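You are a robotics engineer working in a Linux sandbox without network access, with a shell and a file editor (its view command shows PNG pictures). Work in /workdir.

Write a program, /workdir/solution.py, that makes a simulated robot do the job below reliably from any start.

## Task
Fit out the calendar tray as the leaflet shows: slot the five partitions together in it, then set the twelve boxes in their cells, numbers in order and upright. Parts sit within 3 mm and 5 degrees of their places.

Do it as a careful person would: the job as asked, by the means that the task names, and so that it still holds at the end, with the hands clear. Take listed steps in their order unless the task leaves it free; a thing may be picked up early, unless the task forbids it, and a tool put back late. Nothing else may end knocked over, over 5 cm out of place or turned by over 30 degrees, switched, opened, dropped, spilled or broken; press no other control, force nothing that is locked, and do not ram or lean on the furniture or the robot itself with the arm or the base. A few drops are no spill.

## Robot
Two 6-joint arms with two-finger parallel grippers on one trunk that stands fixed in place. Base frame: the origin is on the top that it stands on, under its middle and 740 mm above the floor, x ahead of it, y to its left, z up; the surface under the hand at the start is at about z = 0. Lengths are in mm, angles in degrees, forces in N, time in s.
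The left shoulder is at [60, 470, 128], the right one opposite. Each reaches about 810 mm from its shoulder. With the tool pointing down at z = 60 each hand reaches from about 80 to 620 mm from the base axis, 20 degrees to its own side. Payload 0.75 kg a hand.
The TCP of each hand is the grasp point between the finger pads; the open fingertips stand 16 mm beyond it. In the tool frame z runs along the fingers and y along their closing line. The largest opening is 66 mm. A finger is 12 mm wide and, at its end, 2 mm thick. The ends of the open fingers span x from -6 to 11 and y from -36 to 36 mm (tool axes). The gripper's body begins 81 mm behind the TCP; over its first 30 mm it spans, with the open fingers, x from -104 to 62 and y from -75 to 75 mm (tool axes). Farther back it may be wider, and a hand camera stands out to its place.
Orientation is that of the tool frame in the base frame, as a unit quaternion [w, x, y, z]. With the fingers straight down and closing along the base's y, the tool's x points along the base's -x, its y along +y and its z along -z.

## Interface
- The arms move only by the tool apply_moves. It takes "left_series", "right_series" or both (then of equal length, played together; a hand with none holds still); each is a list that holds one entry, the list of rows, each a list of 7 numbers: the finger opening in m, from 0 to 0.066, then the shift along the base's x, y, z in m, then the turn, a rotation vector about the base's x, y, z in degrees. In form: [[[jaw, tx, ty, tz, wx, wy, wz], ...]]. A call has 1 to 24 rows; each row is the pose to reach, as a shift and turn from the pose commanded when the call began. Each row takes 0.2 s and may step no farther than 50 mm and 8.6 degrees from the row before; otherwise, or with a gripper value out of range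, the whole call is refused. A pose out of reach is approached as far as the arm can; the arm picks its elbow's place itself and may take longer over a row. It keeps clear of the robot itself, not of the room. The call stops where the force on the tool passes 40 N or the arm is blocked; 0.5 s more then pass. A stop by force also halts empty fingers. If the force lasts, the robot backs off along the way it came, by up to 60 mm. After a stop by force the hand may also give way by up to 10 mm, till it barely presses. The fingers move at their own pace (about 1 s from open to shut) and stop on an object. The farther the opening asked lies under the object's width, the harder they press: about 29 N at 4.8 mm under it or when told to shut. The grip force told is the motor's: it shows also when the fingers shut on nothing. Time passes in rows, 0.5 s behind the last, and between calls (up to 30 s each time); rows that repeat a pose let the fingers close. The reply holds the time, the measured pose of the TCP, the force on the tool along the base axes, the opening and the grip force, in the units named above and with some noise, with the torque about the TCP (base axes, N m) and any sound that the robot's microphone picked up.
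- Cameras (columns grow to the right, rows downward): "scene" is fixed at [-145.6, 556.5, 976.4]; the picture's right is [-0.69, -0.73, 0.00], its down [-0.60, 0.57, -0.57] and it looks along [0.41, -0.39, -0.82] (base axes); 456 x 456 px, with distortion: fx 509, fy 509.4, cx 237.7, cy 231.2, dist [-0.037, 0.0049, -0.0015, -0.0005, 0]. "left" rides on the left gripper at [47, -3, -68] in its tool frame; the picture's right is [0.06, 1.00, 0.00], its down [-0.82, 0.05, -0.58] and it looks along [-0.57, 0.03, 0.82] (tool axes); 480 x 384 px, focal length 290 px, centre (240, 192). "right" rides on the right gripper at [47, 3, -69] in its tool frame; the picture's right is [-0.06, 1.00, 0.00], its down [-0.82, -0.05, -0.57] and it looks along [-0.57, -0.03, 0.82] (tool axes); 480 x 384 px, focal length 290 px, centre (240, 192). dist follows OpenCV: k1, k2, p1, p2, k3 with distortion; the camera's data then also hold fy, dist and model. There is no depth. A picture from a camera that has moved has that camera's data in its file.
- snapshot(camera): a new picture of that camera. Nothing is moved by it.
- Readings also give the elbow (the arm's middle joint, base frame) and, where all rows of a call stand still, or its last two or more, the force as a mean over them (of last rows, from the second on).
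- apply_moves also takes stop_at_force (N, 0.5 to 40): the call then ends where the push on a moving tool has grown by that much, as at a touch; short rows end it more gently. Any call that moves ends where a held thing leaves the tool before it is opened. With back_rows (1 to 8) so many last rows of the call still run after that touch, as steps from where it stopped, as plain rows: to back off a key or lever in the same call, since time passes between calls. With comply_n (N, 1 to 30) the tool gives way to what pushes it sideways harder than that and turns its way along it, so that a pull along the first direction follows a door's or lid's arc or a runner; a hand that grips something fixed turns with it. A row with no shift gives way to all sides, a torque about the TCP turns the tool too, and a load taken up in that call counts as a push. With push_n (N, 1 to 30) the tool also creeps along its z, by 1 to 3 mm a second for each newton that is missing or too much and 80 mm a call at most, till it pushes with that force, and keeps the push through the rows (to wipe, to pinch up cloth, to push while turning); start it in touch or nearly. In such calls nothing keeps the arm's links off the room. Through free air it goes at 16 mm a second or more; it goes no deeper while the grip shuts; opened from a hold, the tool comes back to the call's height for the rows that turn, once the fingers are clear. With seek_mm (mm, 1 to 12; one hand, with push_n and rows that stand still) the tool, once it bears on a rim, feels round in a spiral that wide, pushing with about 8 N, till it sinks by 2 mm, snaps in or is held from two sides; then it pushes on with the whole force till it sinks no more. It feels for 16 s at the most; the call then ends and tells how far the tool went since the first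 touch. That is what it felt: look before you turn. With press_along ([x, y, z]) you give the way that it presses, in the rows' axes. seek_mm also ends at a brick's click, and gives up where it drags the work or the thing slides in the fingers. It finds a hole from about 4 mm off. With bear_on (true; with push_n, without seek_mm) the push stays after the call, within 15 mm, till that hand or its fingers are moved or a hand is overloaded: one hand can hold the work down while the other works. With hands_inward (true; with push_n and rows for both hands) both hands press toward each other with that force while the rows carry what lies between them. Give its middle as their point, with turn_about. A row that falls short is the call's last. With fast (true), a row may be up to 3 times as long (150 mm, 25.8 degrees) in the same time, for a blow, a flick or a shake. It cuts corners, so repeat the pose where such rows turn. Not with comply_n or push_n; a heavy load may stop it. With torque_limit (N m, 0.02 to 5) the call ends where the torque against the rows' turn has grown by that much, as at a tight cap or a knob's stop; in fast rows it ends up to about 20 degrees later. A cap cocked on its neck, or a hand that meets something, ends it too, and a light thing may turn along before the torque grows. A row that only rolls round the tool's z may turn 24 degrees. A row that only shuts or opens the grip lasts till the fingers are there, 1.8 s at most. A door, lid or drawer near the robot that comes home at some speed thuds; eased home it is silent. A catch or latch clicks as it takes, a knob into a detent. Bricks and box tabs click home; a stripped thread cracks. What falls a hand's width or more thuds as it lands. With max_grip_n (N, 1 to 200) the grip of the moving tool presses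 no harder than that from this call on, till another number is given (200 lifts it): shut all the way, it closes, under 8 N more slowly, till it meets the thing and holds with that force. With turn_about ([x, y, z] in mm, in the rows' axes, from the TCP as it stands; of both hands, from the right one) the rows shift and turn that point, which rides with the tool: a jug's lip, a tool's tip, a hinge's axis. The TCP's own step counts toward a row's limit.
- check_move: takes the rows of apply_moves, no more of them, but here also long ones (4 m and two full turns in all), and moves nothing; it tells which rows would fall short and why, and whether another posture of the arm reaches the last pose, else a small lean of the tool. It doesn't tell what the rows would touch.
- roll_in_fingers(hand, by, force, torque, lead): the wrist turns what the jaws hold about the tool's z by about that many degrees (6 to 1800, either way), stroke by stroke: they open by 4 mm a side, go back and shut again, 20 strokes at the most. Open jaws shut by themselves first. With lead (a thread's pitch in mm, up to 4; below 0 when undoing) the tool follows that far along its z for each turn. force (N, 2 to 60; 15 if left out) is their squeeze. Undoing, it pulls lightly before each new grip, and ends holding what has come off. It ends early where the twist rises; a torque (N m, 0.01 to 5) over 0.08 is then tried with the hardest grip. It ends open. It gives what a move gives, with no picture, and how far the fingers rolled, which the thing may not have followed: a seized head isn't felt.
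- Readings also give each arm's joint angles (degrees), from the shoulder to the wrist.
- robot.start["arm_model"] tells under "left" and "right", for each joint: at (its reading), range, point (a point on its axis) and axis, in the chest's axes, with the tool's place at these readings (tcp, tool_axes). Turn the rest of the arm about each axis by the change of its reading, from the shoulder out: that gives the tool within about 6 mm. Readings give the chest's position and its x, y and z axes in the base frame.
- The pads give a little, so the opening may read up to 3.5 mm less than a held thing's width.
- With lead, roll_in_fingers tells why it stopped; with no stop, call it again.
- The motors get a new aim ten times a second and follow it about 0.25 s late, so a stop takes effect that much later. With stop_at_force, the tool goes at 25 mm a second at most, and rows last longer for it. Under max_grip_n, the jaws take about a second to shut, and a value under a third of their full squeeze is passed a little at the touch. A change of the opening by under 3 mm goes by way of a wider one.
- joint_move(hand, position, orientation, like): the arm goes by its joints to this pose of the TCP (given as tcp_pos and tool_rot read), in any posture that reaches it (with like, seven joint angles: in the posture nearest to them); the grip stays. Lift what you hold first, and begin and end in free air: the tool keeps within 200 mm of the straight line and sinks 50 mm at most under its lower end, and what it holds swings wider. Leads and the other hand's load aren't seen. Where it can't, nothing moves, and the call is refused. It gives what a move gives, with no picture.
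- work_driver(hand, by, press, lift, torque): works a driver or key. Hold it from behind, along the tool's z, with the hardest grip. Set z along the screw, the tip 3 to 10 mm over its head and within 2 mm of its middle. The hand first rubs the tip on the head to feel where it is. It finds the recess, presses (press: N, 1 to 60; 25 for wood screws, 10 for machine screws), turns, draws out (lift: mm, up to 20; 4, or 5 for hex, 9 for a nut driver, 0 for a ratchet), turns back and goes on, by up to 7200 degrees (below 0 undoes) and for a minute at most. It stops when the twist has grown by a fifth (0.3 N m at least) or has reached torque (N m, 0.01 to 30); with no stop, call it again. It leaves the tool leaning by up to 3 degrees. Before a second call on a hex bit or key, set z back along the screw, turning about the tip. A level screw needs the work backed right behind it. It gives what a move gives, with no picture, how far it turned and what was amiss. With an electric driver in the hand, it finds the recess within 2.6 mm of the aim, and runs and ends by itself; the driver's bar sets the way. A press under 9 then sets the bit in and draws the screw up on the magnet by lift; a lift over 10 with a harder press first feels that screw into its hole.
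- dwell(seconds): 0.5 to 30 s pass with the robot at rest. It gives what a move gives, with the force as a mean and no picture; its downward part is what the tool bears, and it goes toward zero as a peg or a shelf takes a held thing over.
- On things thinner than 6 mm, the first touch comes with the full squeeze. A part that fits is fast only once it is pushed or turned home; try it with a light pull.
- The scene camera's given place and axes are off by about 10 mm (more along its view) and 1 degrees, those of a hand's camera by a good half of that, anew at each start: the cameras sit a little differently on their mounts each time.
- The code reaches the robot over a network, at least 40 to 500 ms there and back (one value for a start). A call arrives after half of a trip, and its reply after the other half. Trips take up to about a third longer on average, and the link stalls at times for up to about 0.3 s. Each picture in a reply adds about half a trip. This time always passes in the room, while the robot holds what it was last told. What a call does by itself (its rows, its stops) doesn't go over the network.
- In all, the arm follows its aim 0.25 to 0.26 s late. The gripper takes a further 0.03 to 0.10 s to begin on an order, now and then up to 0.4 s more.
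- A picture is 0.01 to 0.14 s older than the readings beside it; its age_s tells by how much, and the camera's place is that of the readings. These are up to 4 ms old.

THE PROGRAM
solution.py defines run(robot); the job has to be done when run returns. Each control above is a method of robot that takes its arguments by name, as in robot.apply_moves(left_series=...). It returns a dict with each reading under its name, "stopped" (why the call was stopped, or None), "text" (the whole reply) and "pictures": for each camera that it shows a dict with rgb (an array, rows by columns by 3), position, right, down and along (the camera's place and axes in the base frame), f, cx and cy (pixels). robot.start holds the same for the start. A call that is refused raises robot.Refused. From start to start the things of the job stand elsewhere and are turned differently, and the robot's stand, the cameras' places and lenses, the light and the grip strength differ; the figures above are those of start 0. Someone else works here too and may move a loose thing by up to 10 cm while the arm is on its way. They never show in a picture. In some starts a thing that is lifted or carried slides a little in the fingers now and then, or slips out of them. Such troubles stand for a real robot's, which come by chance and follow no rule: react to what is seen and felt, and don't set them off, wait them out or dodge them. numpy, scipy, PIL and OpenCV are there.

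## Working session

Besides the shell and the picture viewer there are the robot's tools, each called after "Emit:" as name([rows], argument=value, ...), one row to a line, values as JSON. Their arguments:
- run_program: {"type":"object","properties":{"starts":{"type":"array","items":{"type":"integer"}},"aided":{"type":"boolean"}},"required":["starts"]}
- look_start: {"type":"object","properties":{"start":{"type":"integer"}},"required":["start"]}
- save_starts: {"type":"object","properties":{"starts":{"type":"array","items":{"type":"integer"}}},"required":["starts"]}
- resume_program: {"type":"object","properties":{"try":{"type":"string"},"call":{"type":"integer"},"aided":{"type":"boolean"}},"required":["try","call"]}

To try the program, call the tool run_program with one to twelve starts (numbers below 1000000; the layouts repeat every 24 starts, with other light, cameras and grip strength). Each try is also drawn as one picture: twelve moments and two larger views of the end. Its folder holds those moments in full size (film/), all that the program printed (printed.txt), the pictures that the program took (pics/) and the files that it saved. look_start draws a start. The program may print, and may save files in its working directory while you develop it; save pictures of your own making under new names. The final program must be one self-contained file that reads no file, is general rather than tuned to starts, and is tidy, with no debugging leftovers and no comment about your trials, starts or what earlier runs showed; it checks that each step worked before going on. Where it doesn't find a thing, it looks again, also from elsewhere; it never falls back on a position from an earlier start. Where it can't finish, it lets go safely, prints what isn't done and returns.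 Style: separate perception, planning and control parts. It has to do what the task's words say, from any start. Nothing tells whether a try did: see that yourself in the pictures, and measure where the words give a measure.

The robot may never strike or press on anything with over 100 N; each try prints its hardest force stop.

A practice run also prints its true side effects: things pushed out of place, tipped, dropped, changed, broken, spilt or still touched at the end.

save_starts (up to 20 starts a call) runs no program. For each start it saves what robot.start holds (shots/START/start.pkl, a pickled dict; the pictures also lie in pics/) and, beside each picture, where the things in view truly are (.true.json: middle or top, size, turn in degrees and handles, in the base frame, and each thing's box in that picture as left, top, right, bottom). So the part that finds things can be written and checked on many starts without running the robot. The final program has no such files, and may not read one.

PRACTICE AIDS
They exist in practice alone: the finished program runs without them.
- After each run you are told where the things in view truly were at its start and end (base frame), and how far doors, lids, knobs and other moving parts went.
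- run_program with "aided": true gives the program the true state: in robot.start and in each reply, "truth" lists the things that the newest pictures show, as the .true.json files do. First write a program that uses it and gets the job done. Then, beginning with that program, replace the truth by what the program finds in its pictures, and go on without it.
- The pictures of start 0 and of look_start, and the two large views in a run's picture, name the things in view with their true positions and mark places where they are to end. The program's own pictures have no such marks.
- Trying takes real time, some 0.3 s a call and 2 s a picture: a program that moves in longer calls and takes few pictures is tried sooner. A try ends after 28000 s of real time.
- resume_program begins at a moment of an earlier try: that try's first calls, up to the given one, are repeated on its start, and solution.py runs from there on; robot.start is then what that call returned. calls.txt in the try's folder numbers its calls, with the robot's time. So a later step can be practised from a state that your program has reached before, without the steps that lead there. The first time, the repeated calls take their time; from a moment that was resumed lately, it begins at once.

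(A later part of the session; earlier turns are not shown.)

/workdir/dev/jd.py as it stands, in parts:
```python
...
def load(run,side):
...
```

Emit:
run_program(starts=[100,101,102,103,104,105,106,107,108,109,110,111], aided=true)

```text
start 100: the program ran to its end; ended at 1347 s after 682 calls; force stops 0; side effects: none; picture: runs/022_start100/film.png
truly, at the start (base frame, mm): long partition middle [411.0, 349.0, 21.0], turned -105.0 degrees; long partition middle [446.0, 339.0, 21.0], turned -105.0 degrees; short partition middle [447.0, -281.0, 21.0], turned -98.0 degrees; short partition middle [482.0, -287.0, 21.0], turned -98.0 degrees; short partition middle [518.0, -292.0, 21.0], turned -98.0 degrees; number one box middle [57.0, -327.0, 26.0], turned -39.0 degrees; number two box middle [278.0, 232.0, 26.0], turned 176.0 degrees; number three box middle [239.0, -246.0, 26.0], turned -102.0 degrees; number four box middle [259.0, -163.0, 26.0], turned 171.0 degrees; number five box middle [122.0, 53.0, 26.0], turned 140.0 degrees; number six box middle [300.0, -482.0, 26.0], turned 7.0 degrees; number seven box middle [339.0, 524.0, 26.0], turned -4.0 degrees; number eight box middle [181.0, -29.0, 26.0], turned -64.0 degrees; number nine box middle [107.0, -137.0, 26.0], turned 9.0 degrees; number ten box middle [212.0, 311.0, 26.0], turned -97.0 degrees; number eleven box middle [428.0, -415.0, 26.0], turned 81.0 degrees
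truly, at the end (base frame, mm): long partition middle [348.0, 21.0, 26.0], turned 90.0 degrees; long partition middle [301.0, 21.0, 26.0], turned 90.0 degrees; short partition middle [324.0, 80.0, 26.0], turned 180.0 degrees; short partition middle [325.0, 21.0, 26.0], turned 180.0 degrees; short partition middle [324.0, -38.0, 26.0], turned 180.0 degrees; number one box middle [375.0, 105.0, 36.0], turned -90.0 degrees; number two box middle [375.0, 51.0, 36.0], turned -90.0 degrees; number three box middle [374.0, -9.0, 36.0], turned -90.0 degrees; number four box middle [374.0, -62.0, 36.0], turned -90.0 degrees; number five box middle [326.0, 105.0, 36.0], turned -90.0 degrees; number six box middle [325.0, 51.0, 36.0], turned -90.0 degrees; number seven box middle [325.0, -8.0, 36.0], turned -90.0 degrees; number eight box middle [324.0, -62.0, 36.0], turned -90.0 degrees; number nine box middle [274.0, 105.0, 36.0], turned -90.0 degrees; number ten box middle [275.0, 51.0, 36.0], turned -90.0 degrees; number eleven box middle [274.0, -9.0, 36.0], turned -90.0 degrees
The tray is fitted out.
free 0 calls 682 cpu 55 {'B0+': 12, 'P0+': 5, 'P0-': 1, 'P1-': 1, 'P2+': 1, 'insp7': 1, 'insp8': 1}

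start 101: the program ran to its end; ended at 1466 s after 670 calls; force stops 0; side effects: none; picture: runs/022_start101/film.png
truly, at the start (base frame, mm): long partition middle [448.0, 406.0, 21.0], turned -78.0 degrees; long partition middle [484.0, 413.0, 21.0], turned -78.0 degrees; short partition middle [421.0, -214.0, 21.0], turned -97.0 degrees; short partition middle [456.0, -219.0, 21.0], turned -97.0 degrees; short partition middle [492.0, -223.0, 21.0], turned -97.0 degrees; number one box middle [261.0, -116.0, 26.0], turned 89.0 degrees; number two box middle [85.0, 286.0, 26.0], turned -88.0 degrees; number three box middle [52.0, -302.0, 26.0], turned 74.0 degrees; number four box middle [613.0, -196.0, 26.0], turned 102.0 degrees; number five box middle [463.0, 252.0, 26.0], turned 105.0 degrees; number six box middle [344.0, -398.0, 26.0], turned 115.0 degrees; number seven box middle [96.0, 189.0, 26.0], turned 178.0 degrees; number eight box middle [481.0, 50.0, 26.0], turned 39.0 degrees; number nine box middle [127.0, 51.0, 26.0], turned -48.0 degrees; number ten box middle [330.0, 417.0, 26.0], turned -73.0 degrees; number eleven box middle [302.0, -208.0, 26.0], turned 27.0 degrees
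truly, at the end (base frame, mm): long partition middle [301.0, 69.0, 26.0], turned 90.0 degrees; long partition middle [348.0, 69.0, 26.0], turned 90.0 degrees; short partition middle [325.0, 128.0, 26.0], turned 180.0 degrees; short partition middle [325.0, 69.0, 26.0], turned -180.0 degrees; short partition middle [325.0, 10.0, 26.0], turned -180.0 degrees; number one box middle [374.0, 153.0, 36.0], turned -90.0 degrees; number two box middle [375.0, 99.0, 36.0], turned -90.0 degrees; number three box middle [375.0, 40.0, 36.0], turned -90.0 degrees; number four box middle [374.0, -15.0, 36.0], turned -90.0 degrees; number five box middle [324.0, 153.0, 36.0], turned -90.0 degrees; number six box middle [324.0, 99.0, 36.0], turned -90.0 degrees; number seven box middle [325.0, 40.0, 36.0], turned -90.0 degrees; number eight box middle [326.0, -14.0, 36.0], turned -89.0 degrees; number nine box middle [275.0, 153.0, 36.0], turned -90.0 degrees; number ten box middle [276.0, 99.0, 36.0], turned -90.0 degrees; number eleven box middle [275.0, 40.0, 36.0], turned -90.0 degrees
The tray is fitted out.
free 0 calls 670 cpu 57 {'B0+': 12, 'P0+': 7, 'insp6': 1, 'insp7': 1}

start 102: the program ran to its end; ended at 1558 s after 667 calls; force stops 0; side effects: none; picture: runs/022_start102/film.png
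truly, at the start (base frame, mm): long partition middle [451.0, 282.0, 21.0], turned -89.0 degrees; long partition middle [487.0, 283.0, 21.0], turned -89.0 degrees; short partition middle [344.0, -293.0, 21.0], turned -82.0 degrees; short partition middle [379.0, -288.0, 21.0], turned -82.0 degrees; short partition middle [415.0, -284.0, 21.0], turned -82.0 degrees; number one box middle [253.0, -298.0, 26.0], turned -99.0 degrees; number two box middle [236.0, 285.0, 26.0], turned 169.0 degrees; number three box middle [480.0, -79.0, 26.0], turned 34.0 degrees; number four box middle [141.0, -284.0, 26.0], turned -101.0 degrees; number five box middle [313.0, 272.0, 26.0], turned -47.0 degrees; number six box middle [350.0, -420.0, 26.0], turned -147.0 degrees; number seven box middle [293.0, 421.0, 26.0], turned 114.0 degrees; number eight box middle [275.0, 166.0, 26.0], turned -80.0 degrees; number nine box middle [233.0, -474.0, 26.0], turned 179.0 degrees; number ten box middle [144.0, 32.0, 26.0], turned -176.0 degrees; number eleven box middle [127.0, -112.0, 26.0], turned 31.0 degrees
truly, at the end (base frame, mm): long partition middle [301.0, -31.0, 26.0], turned 90.0 degrees; long partition middle [348.0, -31.0, 26.0], turned 90.0 degrees; short partition middle [324.0, -90.0, 26.0], turned 180.0 degrees; short partition middle [324.0, -30.0, 26.0], turned 180.0 degrees; short partition middle [324.0, 28.0, 26.0], turned 180.0 degrees; number one box middle [375.0, 53.0, 36.0], turned -90.0 degrees; number two box middle [374.0, -2.0, 36.0], turned -90.0 degrees; number three box middle [374.0, -60.0, 36.0], turned -90.0 degrees; number four box middle [374.0, -114.0, 36.0], turned -91.0 degrees; number five box middle [325.0, 52.0, 36.0], turned -90.0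 degrees; number six box middle [324.0, -1.0, 36.0], turned -90.0 degrees; number seven box middle [324.0, -60.0, 36.0], turned -90.0 degrees; number eight box middle [324.0, -115.0, 36.0], turned -90.0 degrees; number nine box middle [275.0, 53.0, 36.0], turned -90.0 degrees; number ten box middle [275.0, -1.0, 36.0], turned -90.0 degrees; number eleven box middle [275.0, -59.0, 36.0], turned -90.0 degrees
box 3: it isn't where it was
The tray is fitted out.
free 0 calls 667 cpu 58 {'B0+': 12, 'P0+': 4, 'P0-': 1, 'P1+': 1, 'insp18': 1, 'insp7': 1, 'notthere': 1, 'pressb': 1}

start 103: the program ran to its end; ended at 1415 s after 686 calls; force stops 0; side effects: none; picture: runs/022_start103/film.png
truly, at the start (base frame, mm): long partition middle [447.0, 310.0, 21.0], turned -90.0 degrees; long partition middle [483.0, 310.0, 21.0], turned -90.0 degrees; short partition middle [413.0, -269.0, 21.0], turned -90.0 degrees; short partition middle [449.0, -269.0, 21.0], turned -90.0 degrees; short partition middle [485.0, -269.0, 21.0], turned -90.0 degrees; number one box middle [254.0, -230.0, 26.0], turned -3.0 degrees; number two box middle [270.0, 506.0, 26.0], turned 87.0 degrees; number three box middle [130.0, -233.0, 26.0], turned 17.0 degrees; number four box middle [148.0, 5.0, 26.0], turned 142.0 degrees; number five box middle [354.0, 241.0, 26.0], turned 77.0 degrees; number six box middle [407.0, -406.0, 26.0], turned 67.0 degrees; number seven box middle [170.0, 122.0, 26.0], turned 42.0 degrees; number eight box middle [475.0, 20.0, 26.0], turned 105.0 degrees; number nine box middle [329.0, -220.0, 26.0], turned -78.0 degrees; number ten box middle [372.0, 471.0, 26.0], turned -20.0 degrees; number eleven box middle [245.0, -341.0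, 26.0], turned -48.0 degrees
truly, at the end (base frame, mm): long partition middle [301.0, 20.0, 26.0], turned 90.0 degrees; long partition middle [347.0, 20.0, 26.0], turned 90.0 degrees; short partition middle [324.0, 79.0, 26.0], turned -180.0 degrees; short partition middle [324.0, 19.0, 26.0], turned -180.0 degrees; short partition middle [324.0, -39.0, 26.0], turned -180.0 degrees; number one box middle [373.0, 103.0, 36.0], turned -90.0 degrees; number two box middle [374.0, 49.0, 36.0], turned -90.0 degrees; number three box middle [374.0, -10.0, 36.0], turned -90.0 degrees; number four box middle [373.0, -64.0, 36.0], turned -90.0 degrees; number five box middle [323.0, 103.0, 36.0], turned -90.0 degrees; number six box middle [323.0, 49.0, 36.0], turned -90.0 degrees; number seven box middle [323.0, -10.0, 36.0], turned -90.0 degrees; number eight box middle [324.0, -64.0, 36.0], turned -90.0 degrees; number nine box middle [274.0, 104.0, 36.0], turned -90.0 degrees; number ten box middle [274.0, 49.0, 36.0], turned -90.0 degrees; number eleven box middle [275.0, -10.0, 36.0], turned -90.0 degrees
The tray is fitted out.
free 0 calls 686 cpu 62 {'B0+': 12, 'P0+': 6, 'insp7': 2}

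start 104: the program ran to its end; ended at 5104 s after 2651 calls; force stops 0; side effects: none; picture: runs/022_start104/film.png
truly, at the start (base frame, mm): long partition middle [478.0, 289.0, 21.0], turned -93.0 degrees; long partition middle [514.0, 287.0, 21.0], turned -93.0 degrees; short partition middle [420.0, -283.0, 21.0], turned -94.0 degrees; short partition middle [456.0, -285.0, 21.0], turned -94.0 degrees; short partition middle [491.0, -288.0, 21.0], turned -94.0 degrees; number one box middle [469.0, -67.0, 26.0], turned -19.0 degrees; number two box middle [210.0, 282.0, 26.0], turned -35.0 degrees; number three box middle [281.0, -458.0, 26.0], turned 16.0 degrees; number four box middle [323.0, -292.0, 26.0], turned 50.0 degrees; number five box middle [157.0, -2.0, 26.0], turned -1.0 degrees; number six box middle [406.0, -471.0, 26.0], turned -107.0 degrees; number seven box middle [89.0, 105.0, 26.0], turned -19.0 degrees; number eight box middle [470.0, 51.0, 26.0], turned 86.0 degrees; number nine box middle [186.0, -205.0, 26.0], turned -106.0 degrees; number ten box middle [385.0, 436.0, 26.0], turned -33.0 degrees; number eleven box middle [630.0, -287.0, 26.0], turned -167.0 degrees
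truly, at the end (base frame, mm): long partition middle [302.0, -30.0, 26.0], turned 90.0 degrees; long partition middle [349.0, -30.0, 26.0], turned 90.0 degrees; short partition middle [325.0, 29.0, 26.0], turned 180.0 degrees; short partition middle [325.0, -30.0, 26.0], turned 180.0 degrees; short partition middle [325.0, -89.0, 26.0], turned 180.0 degrees; number one box middle [376.0, 53.0, 36.0], turned -90.0 degrees; number two box middle [375.0, 0.0, 36.0], turned -90.0 degrees; number three box middle [375.0, -60.0, 36.0], turned -90.0 degrees; number four box middle [374.0, -114.0, 36.0], turned -90.0 degrees; number five box middle [325.0, 57.0, 53.0], turned -90.0 degrees; number six box middle [326.0, -1.0, 36.0], turned -90.0 degrees; number seven box middle [324.0, -60.0, 36.0], turned -90.0 degrees; number eight box middle [324.0, -114.0, 36.0], turned -90.0 degrees; number nine box middle [274.0, 54.0, 36.0], turned -90.0 degrees; number ten box middle [276.0, 0.0, 36.0], turned -90.0 degrees; number eleven box middle [276.0, -59.0, 36.0], turned -91.0 degrees
box 5: the move was stopped: stopped in row 17 (left hand): the held thing left the tool; the commanded pose is now the measured one
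box 5: no box 5 is to be seen
box 5: no box 5 is to be seen
box 5: no box 5 is to be seen
box 5: no box 5 is to be seen
box 5: no box 5 is to be seen
box 5: no box 5 is to be seen
box 5: no box 5 is to be seen
box 5: no box 5 is to be seen
box 5: no box 5 is to be seen
box 5: no box 5 is to be seen
box 5: no box 5 is to be seen
Not done: box 5.
free 1 calls 2651 cpu 326 {'B0+': 10, 'B0-': 1, 'B1-': 1, 'B2+': 1, 'P0+': 5, 'insp5': 1, 'insp7': 1, 'insp9': 2, 'notthere': 1, 'unsure': 8}

start 105: the program ran to its end; ended at 1354 s after 703 calls; force stops 0; side effects: none; picture: runs/022_start105/film.png
truly, at the start (base frame, mm): long partition middle [438.0, 384.0, 21.0], turned -84.0 degrees; long partition middle [474.0, 388.0, 21.0], turned -84.0 degrees; short partition middle [372.0, -236.0, 21.0], turned -110.0 degrees; short partition middle [406.0, -248.0, 21.0], turned -110.0 degrees; short partition middle [440.0, -261.0, 21.0], turned -110.0 degrees; number one box middle [483.0, 22.0, 26.0], turned 105.0 degrees; number two box middle [314.0, 346.0, 26.0], turned -177.0 degrees; number three box middle [515.0, -374.0, 26.0], turned -176.0 degrees; number four box middle [162.0, -121.0, 26.0], turned 115.0 degrees; number five box middle [192.0, 562.0, 26.0], turned 83.0 degrees; number six box middle [160.0, -317.0, 26.0], turned 24.0 degrees; number seven box middle [251.0, 479.0, 26.0], turned -104.0 degrees; number eight box middle [179.0, 215.0, 26.0], turned -159.0 degrees; number nine box middle [431.0, -416.0, 26.0], turned 51.0 degrees; number ten box middle [361.0, 247.0, 26.0], turned -63.0 degrees; number eleven box middle [237.0, -442.0, 26.0], turned 103.0 degrees
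truly, at the end (base frame, mm): long partition middle [348.0, 69.0, 26.0], turned 90.0 degrees; long partition middle [301.0, 69.0, 26.0], turned 90.0 degrees; short partition middle [324.0, 128.0, 26.0], turned -180.0 degrees; short partition middle [324.0, 69.0, 26.0], turned 180.0 degrees; short partition middle [324.0, 10.0, 26.0], turned -180.0 degrees; number one box middle [374.0, 152.0, 36.0], turned -90.0 degrees; number two box middle [374.0, 99.0, 36.0], turned -90.0 degrees; number three box middle [375.0, 39.0, 36.0], turned -90.0 degrees; number four box middle [374.0, -14.0, 36.0], turned -90.0 degrees; number five box middle [324.0, 152.0, 36.0], turned -90.0 degrees; number six box middle [325.0, 98.0, 36.0], turned -90.0 degrees; number seven box middle [325.0, 40.0, 36.0], turned -90.0 degrees; number eight box middle [324.0, -14.0, 36.0], turned -90.0 degrees; number nine box middle [274.0, 152.0, 36.0], turned -90.0 degrees; number ten box middle [274.0, 98.0, 36.0], turned -90.0 degrees; number eleven box middle [275.0, 39.0, 36.0], turned -90.0 degrees
box 5: it isn't where it was
The tray is fitted out.
free 0 calls 703 cpu 62 {'B0+': 12, 'P0+': 7, 'insp6': 2, 'notthere': 1}

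start 106: the program ran to its end; ended at 4340 s after 2655 calls; force stops 0; side effects: none; picture: runs/022_start106/film.png
truly, at the start (base frame, mm): long partition middle [458.0, 244.0, 21.0], turned -102.0 degrees; long partition middle [493.0, 237.0, 21.0], turned -102.0 degrees; short partition middle [427.0, -367.0, 21.0], turned -89.0 degrees; short partition middle [463.0, -366.0, 21.0], turned -89.0 degrees; short partition middle [499.0, -366.0, 21.0], turned -89.0 degrees; number one box middle [136.0, -211.0, 26.0], turned 28.0 degrees; number two box middle [231.0, 152.0, 26.0], turned 61.0 degrees; number three box middle [176.0, -375.0, 26.0], turned 162.0 degrees; number four box middle [202.0, -511.0, 26.0], turned -118.0 degrees; number five box middle [341.0, 152.0, 26.0], turned -155.0 degrees; number six box middle [287.0, -582.0, 26.0], turned -135.0 degrees; number seven box middle [351.0, 344.0, 26.0], turned -17.0 degrees; number eight box middle [163.0, -38.0, 26.0], turned -10.0 degrees; number nine box middle [445.0, -504.0, 26.0], turned 100.0 degrees; number ten box middle [259.0, 309.0, 26.0], turned 91.0 degrees; number eleven box middle [487.0, -586.0, 26.0], turned 68.0 degrees
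truly, at the end (base frame, mm): long partition middle [301.0, -81.0, 26.0], turned 90.0 degrees; short partition middle [325.0, -22.0, 26.0], turned 180.0 degrees; short partition middle [324.0, -140.0, 26.0], turned 180.0 degrees; number one box middle [375.0, 2.0, 36.0], turned -90.0 degrees; number two box middle [375.0, -51.0, 36.0], turned -90.0 degrees; number three box middle [374.0, -110.0, 36.0], turned -90.0 degrees; number four box middle [375.0, -164.0, 36.0], turned -90.0 degrees; number five box middle [325.0, 2.0, 36.0], turned -90.0 degrees; number six box middle [325.0, -52.0, 36.0], turned -90.0 degrees; number seven box middle [325.0, -110.0, 36.0], turned -90.0 degrees; number eight box middle [324.0, -164.0, 36.0], turned -90.0 degrees; number nine box middle [503.0, -163.0, 26.0], turned -149.0 degrees; number ten box middle [276.0, -52.0, 36.0], turned -90.0 degrees; number eleven box middle [275.0, -109.0, 36.0], turned -90.0 degrees; number twelve box middle [274.0, -164.0, 36.0], turned -90.0 degrees; short partition holder middle [462.0, -366.0, 9.0], turned -90.0 degrees
box 9: the move was stopped: stopped in row 5 (right hand): the held thing left the tool; the commanded pose is now the measured one
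box 9: no box 9 is to be seen
box 9: no box 9 is to be seen
box 9: no box 9 is to be seen
box 9: no box 9 is to be seen
box 9: no box 9 is to be seen
box 9: no box 9 is to be seen
box 9: no box 9 is to be seen
box 9: no box 9 is to be seen
box 9: no box 9 is to be seen
box 9: no box 9 is to be seen
box 9: no box 9 is to be seen
Not done: box 9.
free 1 calls 2655 cpu 379 {'B0+': 11, 'P0+': 5, 'insp4': 2, 'insp6': 1, 'insp7': 1, 'notthere': 1}

start 107: the program ran to its end; ended at 1327 s after 647 calls; force stops 0; side effects: none; picture: runs/022_start107/film.png
truly, at the start (base frame, mm): long partition middle [466.0, 241.0, 21.0], turned -90.0 degrees; long partition middle [502.0, 241.0, 21.0], turned -90.0 degrees; short partition middle [358.0, -346.0, 21.0], turned -64.0 degrees; short partition middle [391.0, -330.0, 21.0], turned -64.0 degrees; short partition middle [423.0, -314.0, 21.0], turned -64.0 degrees; number one box middle [211.0, -415.0, 26.0], turned -52.0 degrees; number two box middle [228.0, 414.0, 26.0], turned -47.0 degrees; number three box middle [487.0, -510.0, 26.0], turned -89.0 degrees; number four box middle [463.0, -159.0, 26.0], turned -174.0 degrees; number five box middle [334.0, 138.0, 26.0], turned 85.0 degrees; number six box middle [172.0, -326.0, 26.0], turned 87.0 degrees; number seven box middle [473.0, -27.0, 26.0], turned -157.0 degrees; number eight box middle [351.0, 231.0, 26.0], turned -101.0 degrees; number nine box middle [133.0, -40.0, 26.0], turned -102.0 degrees; number ten box middle [255.0, 234.0, 26.0], turned -32.0 degrees; number eleven box middle [409.0, -511.0, 26.0], turned 88.0 degrees
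truly, at the end (base frame, mm): long partition middle [301.0, -80.0, 26.0], turned 90.0 degrees; long partition middle [348.0, -80.0, 26.0], turned 90.0 degrees; short partition middle [324.0, -139.0, 26.0], turned 180.0 degrees; short partition middle [324.0, -80.0, 26.0], turned -180.0 degrees; short partition middle [324.0, -21.0, 26.0], turned -180.0 degrees; number one box middle [374.0, 4.0, 36.0], turned -90.0 degrees; number two box middle [374.0, -50.0, 36.0], turned -90.0 degrees; number three box middle [375.0, -110.0, 36.0], turned -90.0 degrees; number four box middle [374.0, -164.0, 36.0], turned -90.0 degrees; number five box middle [324.0, 3.0, 36.0], turned -90.0 degrees; number six box middle [325.0, -50.0, 36.0], turned -90.0 degrees; number seven box middle [324.0, -110.0, 36.0], turned -90.0 degrees; number eight box middle [324.0, -163.0, 36.0], turned -90.0 degrees; number nine box middle [275.0, 4.0, 36.0], turned -90.0 degrees; number ten box middle [274.0, -49.0, 36.0], turned -90.0 degrees; number eleven box middle [274.0, -110.0, 36.0], turned -90.0 degrees
box 11: the move was stopped: stopped in row 6 (right hand): the held thing left the tool; the commanded pose is now the measured one
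The tray is fitted out.
free 0 calls 647 cpu 55 {'B0+': 12, 'P0+': 5, 'insp5': 1, 'insp7': 1, 'notthere': 1}

start 108: the program ran to its end; ended at 1230 s after 632 calls; force stops 0; side effects: none; picture: runs/022_start108/film.png
truly, at the start (base frame, mm): long partition middle [479.0, 295.0, 21.0], turned -91.0 degrees; long partition middle [515.0, 294.0, 21.0], turned -91.0 degrees; short partition middle [398.0, -335.0, 21.0], turned -66.0 degrees; short partition middle [431.0, -320.0, 21.0], turned -66.0 degrees; short partition middle [464.0, -306.0, 21.0], turned -66.0 degrees; number one box middle [460.0, -485.0, 26.0], turned 45.0 degrees; number two box middle [343.0, 416.0, 26.0], turned 89.0 degrees; number three box middle [201.0, -334.0, 26.0], turned 26.0 degrees; number four box middle [315.0, -511.0, 26.0], turned -37.0 degrees; number five box middle [475.0, -30.0, 26.0], turned 6.0 degrees; number six box middle [83.0, -165.0, 26.0], turned -76.0 degrees; number seven box middle [110.0, 136.0, 26.0], turned -46.0 degrees; number eight box middle [191.0, 204.0, 26.0], turned -113.0 degrees; number nine box middle [127.0, -30.0, 26.0], turned 41.0 degrees; number ten box middle [336.0, 186.0, 26.0], turned -59.0 degrees; number eleven box middle [308.0, -301.0, 26.0], turned 10.0 degrees
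truly, at the end (base frame, mm): long partition middle [301.0, -29.0, 26.0], turned 90.0 degrees; long partition middle [348.0, -29.0, 26.0], turned 90.0 degrees; short partition middle [324.0, -89.0, 26.0], turned -180.0 degrees; short partition middle [324.0, -29.0, 26.0], turned -180.0 degrees; short partition middle [324.0, 30.0, 26.0], turned -180.0 degrees; number one box middle [374.0, 54.0, 36.0], turned -90.0 degrees; number two box middle [374.0, 1.0, 36.0], turned -90.0 degrees; number three box middle [374.0, -59.0, 36.0], turned -90.0 degrees; number four box middle [374.0, -113.0, 36.0], turned -90.0 degrees; number five box middle [325.0, 54.0, 36.0], turned -90.0 degrees; number six box middle [324.0, 1.0, 36.0], turned -90.0 degrees; number seven box middle [324.0, -59.0, 36.0], turned -90.0 degrees; number eight box middle [324.0, -113.0, 36.0], turned -90.0 degrees; number nine box middle [274.0, 54.0, 36.0], turned -90.0 degrees; number ten box middle [274.0, 1.0, 36.0], turned -90.0 degrees; number eleven box middle [274.0, -59.0, 36.0], turned -90.0 degrees
The tray is fitted out.
free 0 calls 632 cpu 53 {'B0+': 12, 'P0+': 4, 'P0-': 1, 'P1+': 1, 'insp7': 1, 'insp8': 1}

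start 109: the program ran to its end; ended at 1212 s after 605 calls; force stops 0; side effects: none; picture: runs/022_start109/film.png
truly, at the start (base frame, mm): long partition middle [427.0, 233.0, 21.0], turned -85.0 degrees; long partition middle [463.0, 236.0, 21.0], turned -85.0 degrees; short partition middle [437.0, -326.0, 21.0], turned -106.0 degrees; short partition middle [472.0, -337.0, 21.0], turned -106.0 degrees; short partition middle [506.0, -347.0, 21.0], turned -106.0 degrees; number one box middle [305.0, -503.0, 26.0], turned -122.0 degrees; number two box middle [260.0, 346.0, 26.0], turned -174.0 degrees; number three box middle [475.0, -88.0, 26.0], turned -127.0 degrees; number four box middle [178.0, -142.0, 26.0], turned -45.0 degrees; number five box middle [77.0, 106.0, 26.0], turned 66.0 degrees; number six box middle [252.0, -286.0, 26.0], turned -163.0 degrees; number seven box middle [279.0, 208.0, 26.0], turned 161.0 degrees; number eight box middle [465.0, 30.0, 26.0], turned 37.0 degrees; number nine box middle [333.0, -337.0, 26.0], turned 58.0 degrees; number ten box middle [166.0, 342.0, 26.0], turned -156.0 degrees; number eleven box middle [119.0, -279.0, 26.0], turned 16.0 degrees
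truly, at the end (base frame, mm): long partition middle [300.0, -31.0, 26.0], turned 90.0 degrees; long partition middle [348.0, -31.0, 26.0], turned 90.0 degrees; short partition middle [324.0, 29.0, 26.0], turned 180.0 degrees; short partition middle [324.0, -31.0, 26.0], turned 180.0 degrees; short partition middle [324.0, -90.0, 26.0], turned 180.0 degrees; number one box middle [374.0, 53.0, 36.0], turned -90.0 degrees; number two box middle [374.0, -1.0, 36.0], turned -89.0 degrees; number three box middle [374.0, -60.0, 36.0], turned -90.0 degrees; number four box middle [375.0, -114.0, 36.0], turned -90.0 degrees; number five box middle [323.0, 52.0, 36.0], turned -90.0 degrees; number six box middle [324.0, -1.0, 36.0], turned -90.0 degrees; number seven box middle [324.0, -61.0, 36.0], turned -90.0 degrees; number eight box middle [324.0, -115.0, 36.0], turned -90.0 degrees; number nine box middle [274.0, 53.0, 36.0], turned -90.0 degrees; number ten box middle [274.0, -2.0, 36.0], turned -90.0 degrees; number eleven box middle [274.0, -60.0, 36.0], turned -90.0 degrees
The tray is fitted out.
free 0 calls 605 cpu 53 {'B0+': 12, 'P0+': 4, 'P0-': 1, 'P1+': 1, 'insp7': 1, 'insp8': 1}

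start 110: the program ran to its end; ended at 1218 s after 596 calls; force stops 0; side effects: none; picture: runs/022_start110/film.png
truly, at the start (base frame, mm): long partition middle [405.0, 285.0, 21.0], turned -89.0 degrees; long partition middle [441.0, 286.0, 21.0], turned -89.0 degrees; short partition middle [424.0, -279.0, 21.0], turned -86.0 degrees; short partition middle [460.0, -276.0, 21.0], turned -86.0 degrees; short partition middle [496.0, -274.0, 21.0], turned -86.0 degrees; number one box middle [275.0, -496.0, 26.0], turned 71.0 degrees; number two box middle [172.0, 30.0, 26.0], turned 64.0 degrees; number three box middle [257.0, -240.0, 26.0], turned -109.0 degrees; number four box middle [506.0, -475.0, 26.0], turned 90.0 degrees; number five box middle [46.0, 153.0, 26.0], turned 127.0 degrees; number six box middle [178.0, -267.0, 26.0], turned -79.0 degrees; number seven box middle [267.0, 206.0, 26.0], turned -109.0 degrees; number eight box middle [468.0, 6.0, 26.0], turned -116.0 degrees; number nine box middle [265.0, -354.0, 26.0], turned 80.0 degrees; number ten box middle [73.0, 284.0, 26.0], turned -159.0 degrees; number eleven box middle [351.0, -369.0, 26.0], turned 5.0 degrees
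truly, at the end (base frame, mm): long partition middle [301.0, -29.0, 26.0], turned 90.0 degrees; long partition middle [348.0, -29.0, 26.0], turned 90.0 degrees; short partition middle [324.0, 30.0, 26.0], turned 180.0 degrees; short partition middle [324.0, -29.0, 26.0], turned 180.0 degrees; short partition middle [324.0, -88.0, 26.0], turned 180.0 degrees; number one box middle [375.0, 55.0, 36.0], turned -90.0 degrees; number two box middle [374.0, 1.0, 36.0], turned -90.0 degrees; number three box middle [374.0, -58.0, 36.0], turned -90.0 degrees; number four box middle [375.0, -113.0, 36.0], turned -91.0 degrees; number five box middle [324.0, 55.0, 36.0], turned -90.0 degrees; number six box middle [325.0, 1.0, 36.0], turned -90.0 degrees; number seven box middle [325.0, -59.0, 36.0], turned -90.0 degrees; number eight box middle [323.0, -112.0, 36.0], turned -90.0 degrees; number nine box middle [274.0, 54.0, 36.0], turned -90.0 degrees; number ten box middle [274.0, 1.0, 36.0], turned -90.0 degrees; number eleven box middle [274.0, -59.0, 36.0], turned -90.0 degrees
box 9: it isn't where it was
The tray is fitted out.
free 0 calls 596 cpu 51 {'B0+': 12, 'P0+': 5, 'insp9': 2, 'notthere': 1}

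start 111: the program ran to its end; ended at 1536 s after 720 calls; force stops 0; side effects: none; picture: runs/022_start111/film.png
truly, at the start (base frame, mm): long partition middle [413.0, 360.0, 21.0], turned -101.0 degrees; long partition middle [449.0, 354.0, 21.0], turned -101.0 degrees; short partition middle [407.0, -222.0, 21.0], turned -76.0 degrees; short partition middle [442.0, -213.0, 21.0], turned -76.0 degrees; short partition middle [477.0, -204.0, 21.0], turned -76.0 degrees; number one box middle [93.0, -222.0, 26.0], turned 122.0 degrees; number two box middle [482.0, 128.0, 26.0], turned -84.0 degrees; number three box middle [270.0, -374.0, 26.0], turned 39.0 degrees; number four box middle [473.0, 41.0, 26.0], turned -47.0 degrees; number five box middle [131.0, 295.0, 26.0], turned 69.0 degrees; number six box middle [307.0, -192.0, 26.0], turned 22.0 degrees; number seven box middle [282.0, 363.0, 26.0], turned 48.0 degrees; number eight box middle [161.0, 87.0, 26.0], turned 20.0 degrees; number nine box middle [142.0, -2.0, 26.0], turned -157.0 degrees; number ten box middle [290.0, 460.0, 26.0], turned 124.0 degrees; number eleven box middle [364.0, -361.0, 26.0], turned -179.0 degrees
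truly, at the end (base frame, mm): long partition middle [349.0, 70.0, 26.0], turned 90.0 degrees; long partition middle [302.0, 70.0, 26.0], turned 90.0 degrees; short partition middle [326.0, 129.0, 26.0], turned -180.0 degrees; short partition middle [326.0, 70.0, 26.0], turned -180.0 degrees; short partition middle [326.0, 11.0, 26.0], turned -180.0 degrees; number one box middle [375.0, 154.0, 36.0], turned -90.0 degrees; number two box middle [376.0, 99.0, 36.0], turned -90.0 degrees; number three box middle [376.0, 41.0, 36.0], turned -90.0 degrees; number four box middle [376.0, -14.0, 36.0], turned -90.0 degrees; number five box middle [326.0, 154.0, 36.0], turned -90.0 degrees; number six box middle [326.0, 100.0, 36.0], turned -90.0 degrees; number seven box middle [327.0, 40.0, 36.0], turned -90.0 degrees; number eight box middle [327.0, -14.0, 36.0], turned -90.0 degrees; number nine box middle [277.0, 153.0, 36.0], turned -90.0 degrees; number ten box middle [277.0, 100.0, 36.0], turned -90.0 degrees; number eleven box middle [276.0, 41.0, 36.0], turned -90.0 degrees
box 1: it isn't where it was
The tray is fitted out.
free 0 calls 720 cpu 60 {'B0+': 12, 'P0+': 5, 'P0-': 2, 'P1+': 1, 'P1-': 1, 'P2+': 1, 'insp6': 2, 'notthere': 1}
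```

```bash
cd /workdir; for s in 104 106 107; do echo "--- $s"; grep -n -B14 -A16 STOPPED runs/022_start$s/dev.txt | cut -d- -f2- | cut -c1-200; done
```

```text
--- 104
   [353] l at [256.1 347.8 238.5] miss [-0.35 -0.3  -0.97 -0.06  0.2  -0.03] F [ 3 -3  3] 65.5
   [354] r at [158.  -74.1 151.8] miss [ 0.31 -0.11 -0.99 -0.82 -0.28  0.3 ] F [0 1 3] 66.3
  [355] recognise box 5 -> box 5 True [-0.66  0.1  -0.19  0.05  0.1   0.28]
== [355] box 5 left from [154.78  -4.33] 0 to [322.69  52.26] seat grip [-0.66  5.28 55.9 ] lean 5
   [356] r at [ 246.6 -347.   243.3] miss [-0.27  0.86  2.67 -0.31  0.32  0.15] F [3 3 3] 66.3
   [357] l at [152.   -5.1  94.5] miss [ 0.75  2.08 -0.42  0.14 -0.37  0.06] F [0 1 2] 65.5
  [358] refine box 5 True [-0.39  0.17  0.57 -0.41  0.15 -0.14]
   [359] l at [151.5  -7.2  79. ] miss [ 0.46 -0.71 -2.53  0.34 -0.11 -0.18] F [ 0 -2  2] 31.4
   [360] l at [151.8  -6.4  71.9] miss [ 0.77 -0.    1.36  0.08 -0.2   0.2 ] F [ 0 -2  3] 31.4
   [361] l at [152.2  -6.2  60.9] miss [ 1.17  0.12  0.35 -0.05 -0.03 -0.23] F [ 0 -1  2] 31.4
   [362] l at [152.6  -6.5  53.5] miss [ 1.58 -0.24 -0.06 -0.3  -0.11  0.12] F [ 0 -1  3] 31.4
   [363] l at [152.7  -6.6  53.5] miss [ 1.68 -0.34 -0.06 -0.3  -0.11  0.12] F [0 5 1] 12.6
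   [364] l at [153.8  -8.2  64.3] miss [ 1.09 -1.52  0.81 -0.59 -0.17  0.08] F [ 1  0 -4] 12.6
   [365] l at [153.1  -8.7  91.2] miss [ 0.38 -1.81  1.73 -0.44 -0.14  0.02] F [ 0  0 -3] 12.6
308:   [366] STOPPED stopped in row 17 (left hand): the held thing left the tool; the commanded pose is now the measured one
   [366] text: stopped in row 17 (left hand): the held thing left the tool; the commanded pose is now the measured one
   [366] l at [323.7  47.6 137.8] miss [0. 0. 0. 0. 0. 0.] F [ 2 -5  2] 0.0 rel [ 0.76  1.92 71.    5.46 -5.74  0.31]
[366] TROUBLE box 5 the move was stopped: stopped in row 17 (left hand): the held thing left the tool; the commanded pose is now the measured one
   [367] l at [323.7  46.6 140.3] miss [ 0.   -1.    2.5  -0.02 -0.13 -0.  ] F [ 0  1 -4] 32.0
   [368] l at [323.1  44.3 160.2] miss [-0.68 -2.29  9.9  -0.83 -0.62 -0.36] F [ 0  0 -4] 32.0
   [369] l at [322.7  44.5 187.3] miss [-1.28 -2.05 10.98 -1.08 -0.56 -0.57] F [ 0 -1 -3] 32.0
   [371] l at [256.  346.9 251.4] miss [-0.45 -1.2  11.93  0.17  0.77 -0.13] F [ 4 -3  3] 32.0
   [372] r at [158.8 -72.2 151.7] miss [ 1.91  1.4  -1.47 -0.99 -0.57 -0.05] F [0 0 3] 66.3
  [373] refine box 7 True [ 0.82 -0.24  0.44 -0.05 -0.13  0.06]
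  [373] update: gone ['box 5'] new []
  [373] recognise box 5 -> box 5 False [0. 0. 0. 0. 0. 0.]
   [374] r at [ 248.  -346.2  241.9] miss [ 1.13  1.66  1.27 -0.19  0.78  0.27] F [4 3 3] 66.3
   [375] l at [331.  413.3 155.8] miss [-0.55 -0.72 -1.54 -0.49  0.41  0.29] F [0 0 2] 66.1
  [376] recognise box 10 -> box 10 True [-0.34 -1.08 -0.76  0.08 -0.22  0.03]
   [378] l at [301.  181.4 281.4] miss [-1.35 -1.17 -1.65 -0.67 -1.11 -0.06] F [ 4 -6  3] 66.1
   [378] r at [ 300.2 -191.8  279.9] miss [ 1.11  0.67  1.04  1.08 -0.46  0.26] F [4 4 4] 66.3
--- 106
  [465] seated box 8 2 [  1.    79.76   0.99 288.39   1.    18.18   0.98 139.87] rel [ 0.34 -0.93  0.07  0.5  -1.74  0.19] sits True
   [466] l at [248.9 344.5 242.2] miss [ 1.54 -2.44  1.29 -0.06  0.04 -0.05] F [ 4 -3  4] 65.7
   [467] r at [ 518.2 -491.   166.8] miss [ 0.4  -0.25  5.11 -0.05 -0.87  0.27] F [11  0  3] 65.9
  [468] recognise box 9 -> box 9 True [-0.38 -1.62  1.61  0.12 -0.06 -0.18]
== [468] box 9 right from [ 450.4  -501.86] 101 to [277.8    5.15] seat grip [ 3.72  9.66 55.9 ] lean 5
   [471] r at [ 434.7 -504.2   97. ] miss [-0.24 -0.87 -0.61 -0.59  0.08 -0.08] F [1 0 2] 65.9
  [472] refine box 9 True [-0.33 -0.38 -0.19 -0.2   0.52  0.11]
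   [473] r at [ 435.  -501.7   84.6] miss [-0.14  1.28 -0.42 -0.53  0.23 -0.15] F [1 0 4] 32.0
   [474] r at [ 435.  -503.    73.8] miss [-0.11 -0.19 -0.22 -0.12 -0.29  0.36] F [1 0 3] 32.0
   [475] r at [ 434.9 -503.    63.1] miss [-0.17 -0.35 -0.92  0.19  0.   -0.15] F [1 0 3] 32.0
   [476] r at [ 434.6 -503.9   57.3] miss [-0.45 -1.36  0.28 -0.1   0.02 -0.36] F [0 0 2] 32.0
   [477] r at [ 434.6 -503.6   56.7] miss [-0.45 -1.06 -0.32 -0.2   0.09 -0.11] F [0 0 1] 12.0
   [478] r at [ 434.9 -504.    65. ] miss [ 0.27 -0.24 -1.7  -0.15  0.12 -0.03] F [ 0  0 -4] 12.0
   [479] r at [ 434.7 -504.2   91.6] miss [-0.01 -0.05 -1.11 -0.27 -0.03 -0.12] F [-1 -1 -5] 12.0
406:   [481] STOPPED stopped in row 5 (right hand): the held thing left the tool; the commanded pose is now the measured one
   [481] text: stopped in row 5 (right hand): the held thing left the tool; the commanded pose is now the measured one
   [481] r at [ 390.9 -120.2  139.1] miss [0. 0. 0. 0. 0. 0.] F [5 4 2] 0.1 rel [123.42 112.82  74.42  10.27  -1.18  46.93]
[481] TROUBLE box 9 the move was stopped: stopped in row 5 (right hand): the held thing left the tool; the commanded pose is now the measured one
   [482] r at [ 391.7 -121.7  142.3] miss [ 0.8  -1.5   3.2   0.15 -0.29  0.34] F [ 2  1 -4] 31.9
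   [483] r at [ 393.7 -124.5  166.2] miss [ 1.91 -2.79 13.9   1.03 -1.07  0.01] F [ 0  1 -4] 31.9
   [484] r at [ 394.8 -123.5  192.4] miss [ 2.81 -1.78 14.1   1.01 -1.17  0.33] F [ 0 -2 -4] 31.9
   [486] r at [ 523.3 -493.4  179.6] miss [ 3.43 -2.44 16.5  -1.24  0.52  0.53] F [12  0  3] 66.0
  [487] refine box 11 True [-0.4  -1.78  0.65 -0.11  0.46  0.4 ]
  [487] update: gone ['box 9'] new []
  [487] recognise box 9 -> box 9 False [0. 0. 0. 0. 0. 0.]
   [490] l at [298.7 187.2 280.8] miss [ 1.7  -0.82  1.24 -0.63 -0.75 -0.12] F [ 2 -4  3] 65.7
   [490] r at [ 302.5 -197.6  281.5] miss [-0.52 -2.65  0.35  0.22  0.77 -1.31] F [4 6 4] 66.0
   [493] l at [337.1 166.6 281. ] miss [ 0.07 -1.63  1.73 -0.21 -0.84 -0.11] F [ 4 -6  5] 65.7
   [493] r at [ 339.5 -175.9  287. ] miss [-1.92 -1.48  4.34  1.94  0.56 -0.  ] F [3 5 4] 66.0
   [496] l at [217.8 266.7 278.1] miss [ 1.19 -1.45 -2.15  0.65  0.05 -0.27] F [ 3 -6  4] 65.7
   [496] r at [ 223.6 -277.1  280.4] miss [ 0.55 -2.06 -2.01  1.88  0.54 -0.07] F [4 6 4] 66.0
--- 107
   [559] l at [278.1 -41.7 106.2] miss [ 0.56  0.11  1.87  0.04 -0.07 -0.02] F [-1  2 -3] 32.3
  [561] seated box 10 2 [  0.98  74.43   0.98 228.32   0.96  20.78   0.96 198.88] rel [-0.84 -0.66  0.31 -0.59  0.35  0.06] sits True
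   [563] l at [243.2 344.5 243.8] miss [-1.14 -1.25  1.75  0.47  0.08 -0.19] F [ 5 -3  4] 32.3
   [565] r at [ 331.  -516.   158.7] miss [ 1.37  1.17 -4.99 -0.16  0.96  0.12] F [ 2 -1  2] 65.9
  [566] recognise box 11 -> box 11 True [-0.41 -0.01  0.76  0.06 -0.13 -0.05]
== [566] box 11 right from [ 411.07 -510.47] 89 to [ 276.24 -108.1 ] seat grip [-0.    5.23 55.9 ] lean 5
   [567] r at [ 400.5 -512.8   93.6] miss [-2.94 -0.65 -4.37 -0.32  0.49 -0.02] F [-3  0  1] 65.9
  [568] refine box 11 True [ 0.14 -0.28 -0.39  0.35  0.19 -0.08]
   [569] r at [ 404.7 -510.6   85.1] miss [ 0.66  1.15  0.67 -0.27  0.14  0.03] F [-2  0  3] 32.0
   [570] r at [ 405.1 -512.1   74.7] miss [ 1.11 -0.43  1.24  0.05  0.13 -0.03] F [1 0 3] 32.0
   [571] r at [ 404.2 -511.8   63.2] miss [ 0.26 -0.2  -0.28  0.14  0.13 -0.08] F [1 0 2] 32.0
   [572] r at [ 402.4 -511.2   56.2] miss [-1.51  0.34 -0.3   0.01 -0.09 -0.09] F [ 1 -2  2] 32.0
   [573] r at [ 402.8 -510.8   55.9] miss [-1.11  0.74 -0.6  -0.09 -0.21  0.14] F [ 2 -1  1] 12.3
   [574] r at [ 403.4 -510.9   65.3] miss [ 0.55 -0.02 -0.57 -0.09 -0.12  0.05] F [ 0 -1 -3] 12.3
501:   [575] STOPPED stopped in row 6 (right hand): the held thing left the tool; the commanded pose is now the measured one
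   [575] text: stopped in row 6 (right hand): the held thing left the tool; the commanded pose is now the measured one
   [575] r at [ 404.  -511.1   91.4] miss [0. 0. 0. 0. 0. 0.] F [1 0 0] 0.3
[575] TROUBLE box 11 the move was stopped: stopped in row 6 (right hand): the held thing left the tool; the commanded pose is now the measured one
   [576] r at [ 402.3 -511.    88.6] miss [-1.7   0.1  -2.8   0.01  0.23  0.11] F [0 0 2] 32.0
   [577] r at [ 399.7 -510.9   90.9] miss [-2.65  0.17 -7.68  0.15  1.14 -0.1 ] F [-1  1 -4] 32.0
   [578] r at [ 399.8 -511.4  114.2] miss [ -2.67  -0.18 -10.33   0.2    1.48   0.  ] F [ 0  2 -4] 32.0
   [579] r at [ 325.3 -516.9  152.8] miss [ -4.74   0.36 -11.27   0.36   2.45   0.08] F [3 0 3] 66.0
  [580] update: gone ['box 11'] new [('box 11', 394, -509, 88, 0.93)]
  [580] recognise box 11 -> box 11 False [0. 0. 0. 0. 0. 0.]
   [582] r at [ 465.6 -547.1  166.8] miss [ 2.41 -1.01  1.42 -1.21 -4.41 -0.1 ] F [0 0 3] 66.0
  [583] recognise box 11 -> box 11 True [ 0.06  0.14 -0.3  -0.21  0.22 -0.02]
== [583] box 11 right from [ 394.06 -509.25] 88 to [ 276.24 -108.1 ] seat grip [-0.    5.23 55.9 ] lean 5
   [585] r at [ 385.6 -510.2   98.6] miss [-0.47  0.44  0.54  0.36  1.29  0.11] F [0 0 3] 66.0
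  [586] refine box 11 True [-0.21 -0.17 -0.06  0.6   0.04 -0.06]
   [587] r at [ 387.2 -510.3   85.8] miss [0.43 0.45 1.39 0.37 0.93 0.24] F [2 0 2] 32.0
   [588] r at [ 387.7 -510.7   73.4] miss [ 0.98 -0.03 -0.04  0.11  0.47  0.22] F [0 0 3] 32.0
```

View /workdir/runs/022_start106/film.png

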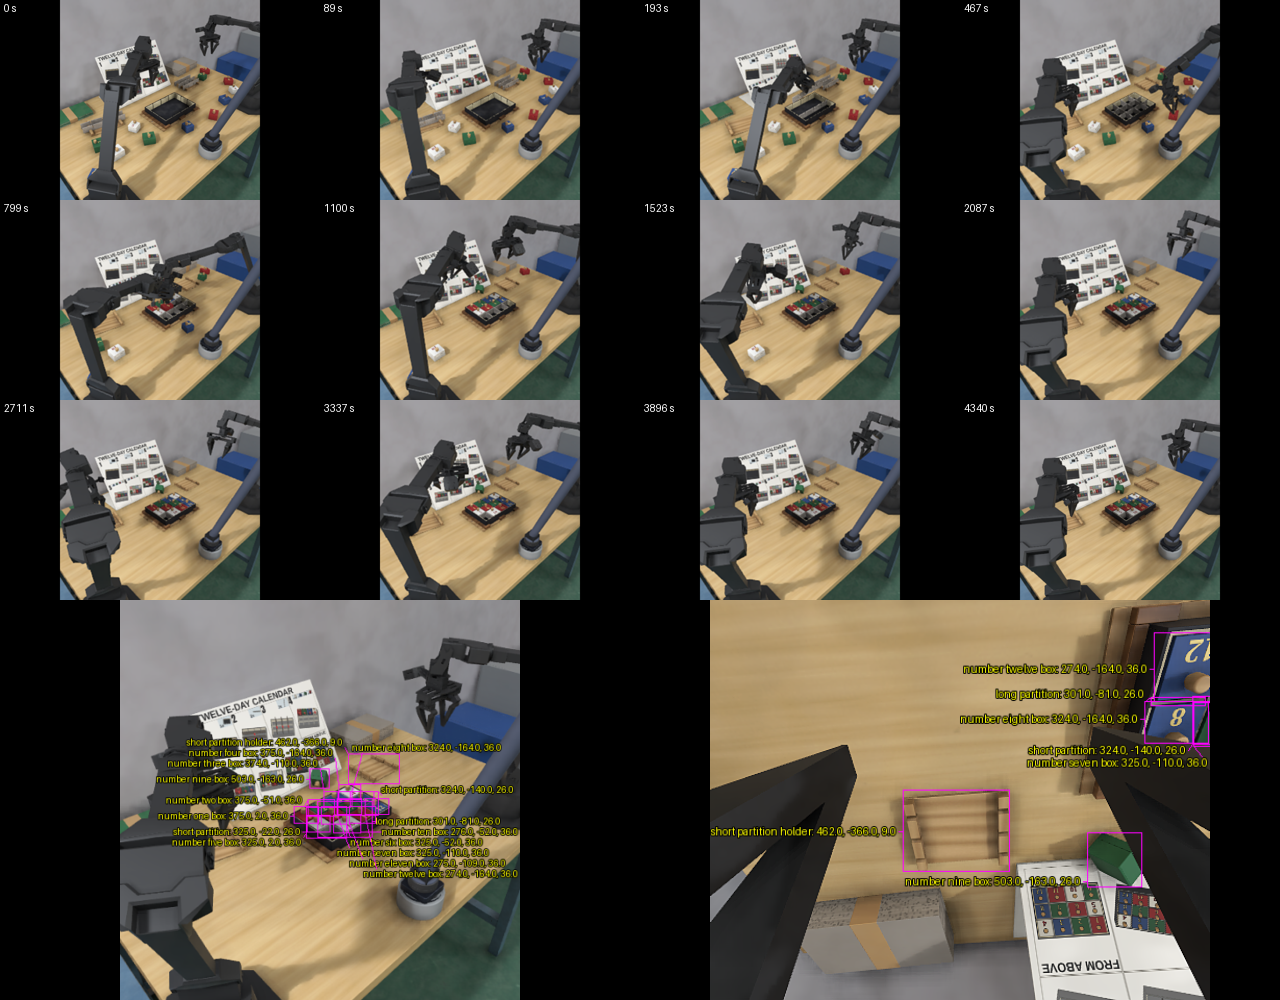

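```bash
cd /workdir && cat dev/off.py | head -30; ls runs/022_start106 | head -30 | tr '\n' ' '; ls runs/022_start106/pics | wc -l; python - <<'E'
import pickle
for s,name in ((104,'five'),(106,'nine')):
    L=pickle.load(open(f'/workdir/runs/022_start{s}/log.pkl','rb'))
    last=None
    for i,(n,kw,rep) in enumerate(L):
        for t in rep.get('truth') or []:
            if name in t['name']:
                d={k:v for k,v in t.items() if k not in('box','name','boxes')}
                key=str(d.get('centre'))
                if key!=last and i>350: print(s,i,d)
                last=key
E
```

```text
# offline replay: exec(open('dev/off.py').read()); load(run) defines the run's own code or the current one
import pickle,os,sys,glob
os.chdir('/workdir'); OFFLINE=True
class Done(Exception): pass
class Fake:
    class Refused(Exception): pass
    def __init__(s,run,first=1):
        s.L=pickle.load(open(f'/workdir/runs/{run}/log.pkl','rb')); s.i=first; s.start=s.L[first-1][2]
    def __getattr__(s,name):
        def call(**kw):
            if s.i>=len(s.L): raise Done
            n,k,rep=s.L[s.i]; s.i+=1
            assert n==name,(s.i,n,name); return rep
        return call
def plain():
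    "the current sources with the dev helpers but no hooks"
    exec(''.join(open(f).read() for f in sorted(glob.glob('/workdir/src/*.py')))+open('/workdir/dev/wrap.py').read(),globals())
def view_at(L,i,j,opening=66):
    side=L[i][1]['camera']; a=[a for a in j.arms if a.side==side][0]
    pic=L[i][2]['pictures'][side]; a.read=camera_pose(pic)@inverse(a.given_mount); a.opening=opening; return j.world.view(a,pic)
1194refine.png 1240refine.png 1287refine.png 1428refine.png 1474refine.png 1521refine.png 1568refine.png 1615refine.png 1662refine.png 1709refine.png 1755refine.png 1848refine.png 1945refine.png 2039refine.png 2086refine.png 2180refine.png 2227refine.png 2274refine.png 2321refine.png 2368refine.png 2509refine.png 2603refine.png 2650refine.png 487recognise.png 558refine.png 605refine.png 652refine.png 699refine.png 746refine.png 840refine.png 2724
104 363 {'centre': [158.0, -2.0, 26.0], 'size': [44.0, 42.0, 51.0], 'yaw': -1.0, 'tilt': 0, 'foot_top_z': [0.0, 52.0]}
104 364 {'centre': [159.0, -4.0, 36.0], 'size': [44.0, 42.0, 51.0], 'yaw': -1.0, 'tilt': 1, 'foot_top_z': [11.0, 62.0]}
104 365 {'centre': [159.0, -4.0, 63.0], 'size': [44.0, 42.0, 51.0], 'yaw': -1.0, 'tilt': 1, 'foot_top_z': [37.0, 89.0]}
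104 366 {'centre': [325.0, 58.0, 56.0], 'size': [44.0, 42.0, 51.0], 'yaw': -90.0, 'tilt': 28, 'foot_top_z': [23.0, 89.0]}
104 875 {'centre': [324.0, 57.0, 55.0], 'size': [44.0, 42.0, 51.0], 'yaw': -90.0, 'tilt': 32, 'foot_top_z': [21.0, 88.0]}
104 877 {'centre': [324.0, 57.0, 54.0], 'size': [44.0, 42.0, 51.0], 'yaw': -90.0, 'tilt': 33, 'foot_top_z': [21.0, 88.0]}
104 879 {'centre': [325.0, 57.0, 54.0], 'size': [44.0, 42.0, 51.0], 'yaw': -90.0, 'tilt': 33, 'foot_top_z': [21.0, 88.0]}
104 906 {'centre': [324.0, 57.0, 54.0], 'size': [44.0, 42.0, 51.0], 'yaw': -90.0, 'tilt': 33, 'foot_top_z': [21.0, 88.0]}
104 999 {'centre': [325.0, 58.0, 54.0], 'size': [44.0, 42.0, 51.0], 'yaw': -90.0, 'tilt': 34, 'foot_top_z': [21.0, 88.0]}
104 1029 {'centre': [325.0, 58.0, 53.0], 'size': [44.0, 42.0, 51.0], 'yaw': -90.0, 'tilt': 37, 'foot_top_z': [20.0, 87.0]}
104 1058 {'centre': [325.0, 57.0, 53.0], 'size': [44.0, 42.0, 51.0], 'yaw': -90.0, 'tilt': 38, 'foot_top_z': [20.0, 87.0]}
106 477 {'centre': [444.0, -504.0, 26.0], 'size': [44.0, 48.0, 51.0], 'yaw': 101.0, 'tilt': 0, 'foot_top_z': [0.0, 51.0]}
106 478 {'centre': [444.0, -505.0, 34.0], 'size': [44.0, 48.0, 51.0], 'yaw': 101.0, 'tilt': 0, 'foot_top_z': [8.0, 60.0]}
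106 479 {'centre': [444.0, -505.0, 60.0], 'size': [44.0, 48.0, 51.0], 'yaw': 101.0, 'tilt': 0, 'foot_top_z': [35.0, 86.0]}
106 480 {'centre': [416.0, -172.0, 110.0], 'size': [44.0, 48.0, 51.0], 'yaw': -24.0, 'tilt': 11, 'foot_top_z': [78.0, 141.0]}
106 481 {'centre': [503.0, -163.0, 26.0], 'size': [44.0, 48.0, 51.0], 'yaw': -149.0, 'tilt': 121, 'foot_top_z': [-8.0, 60.0]}
```

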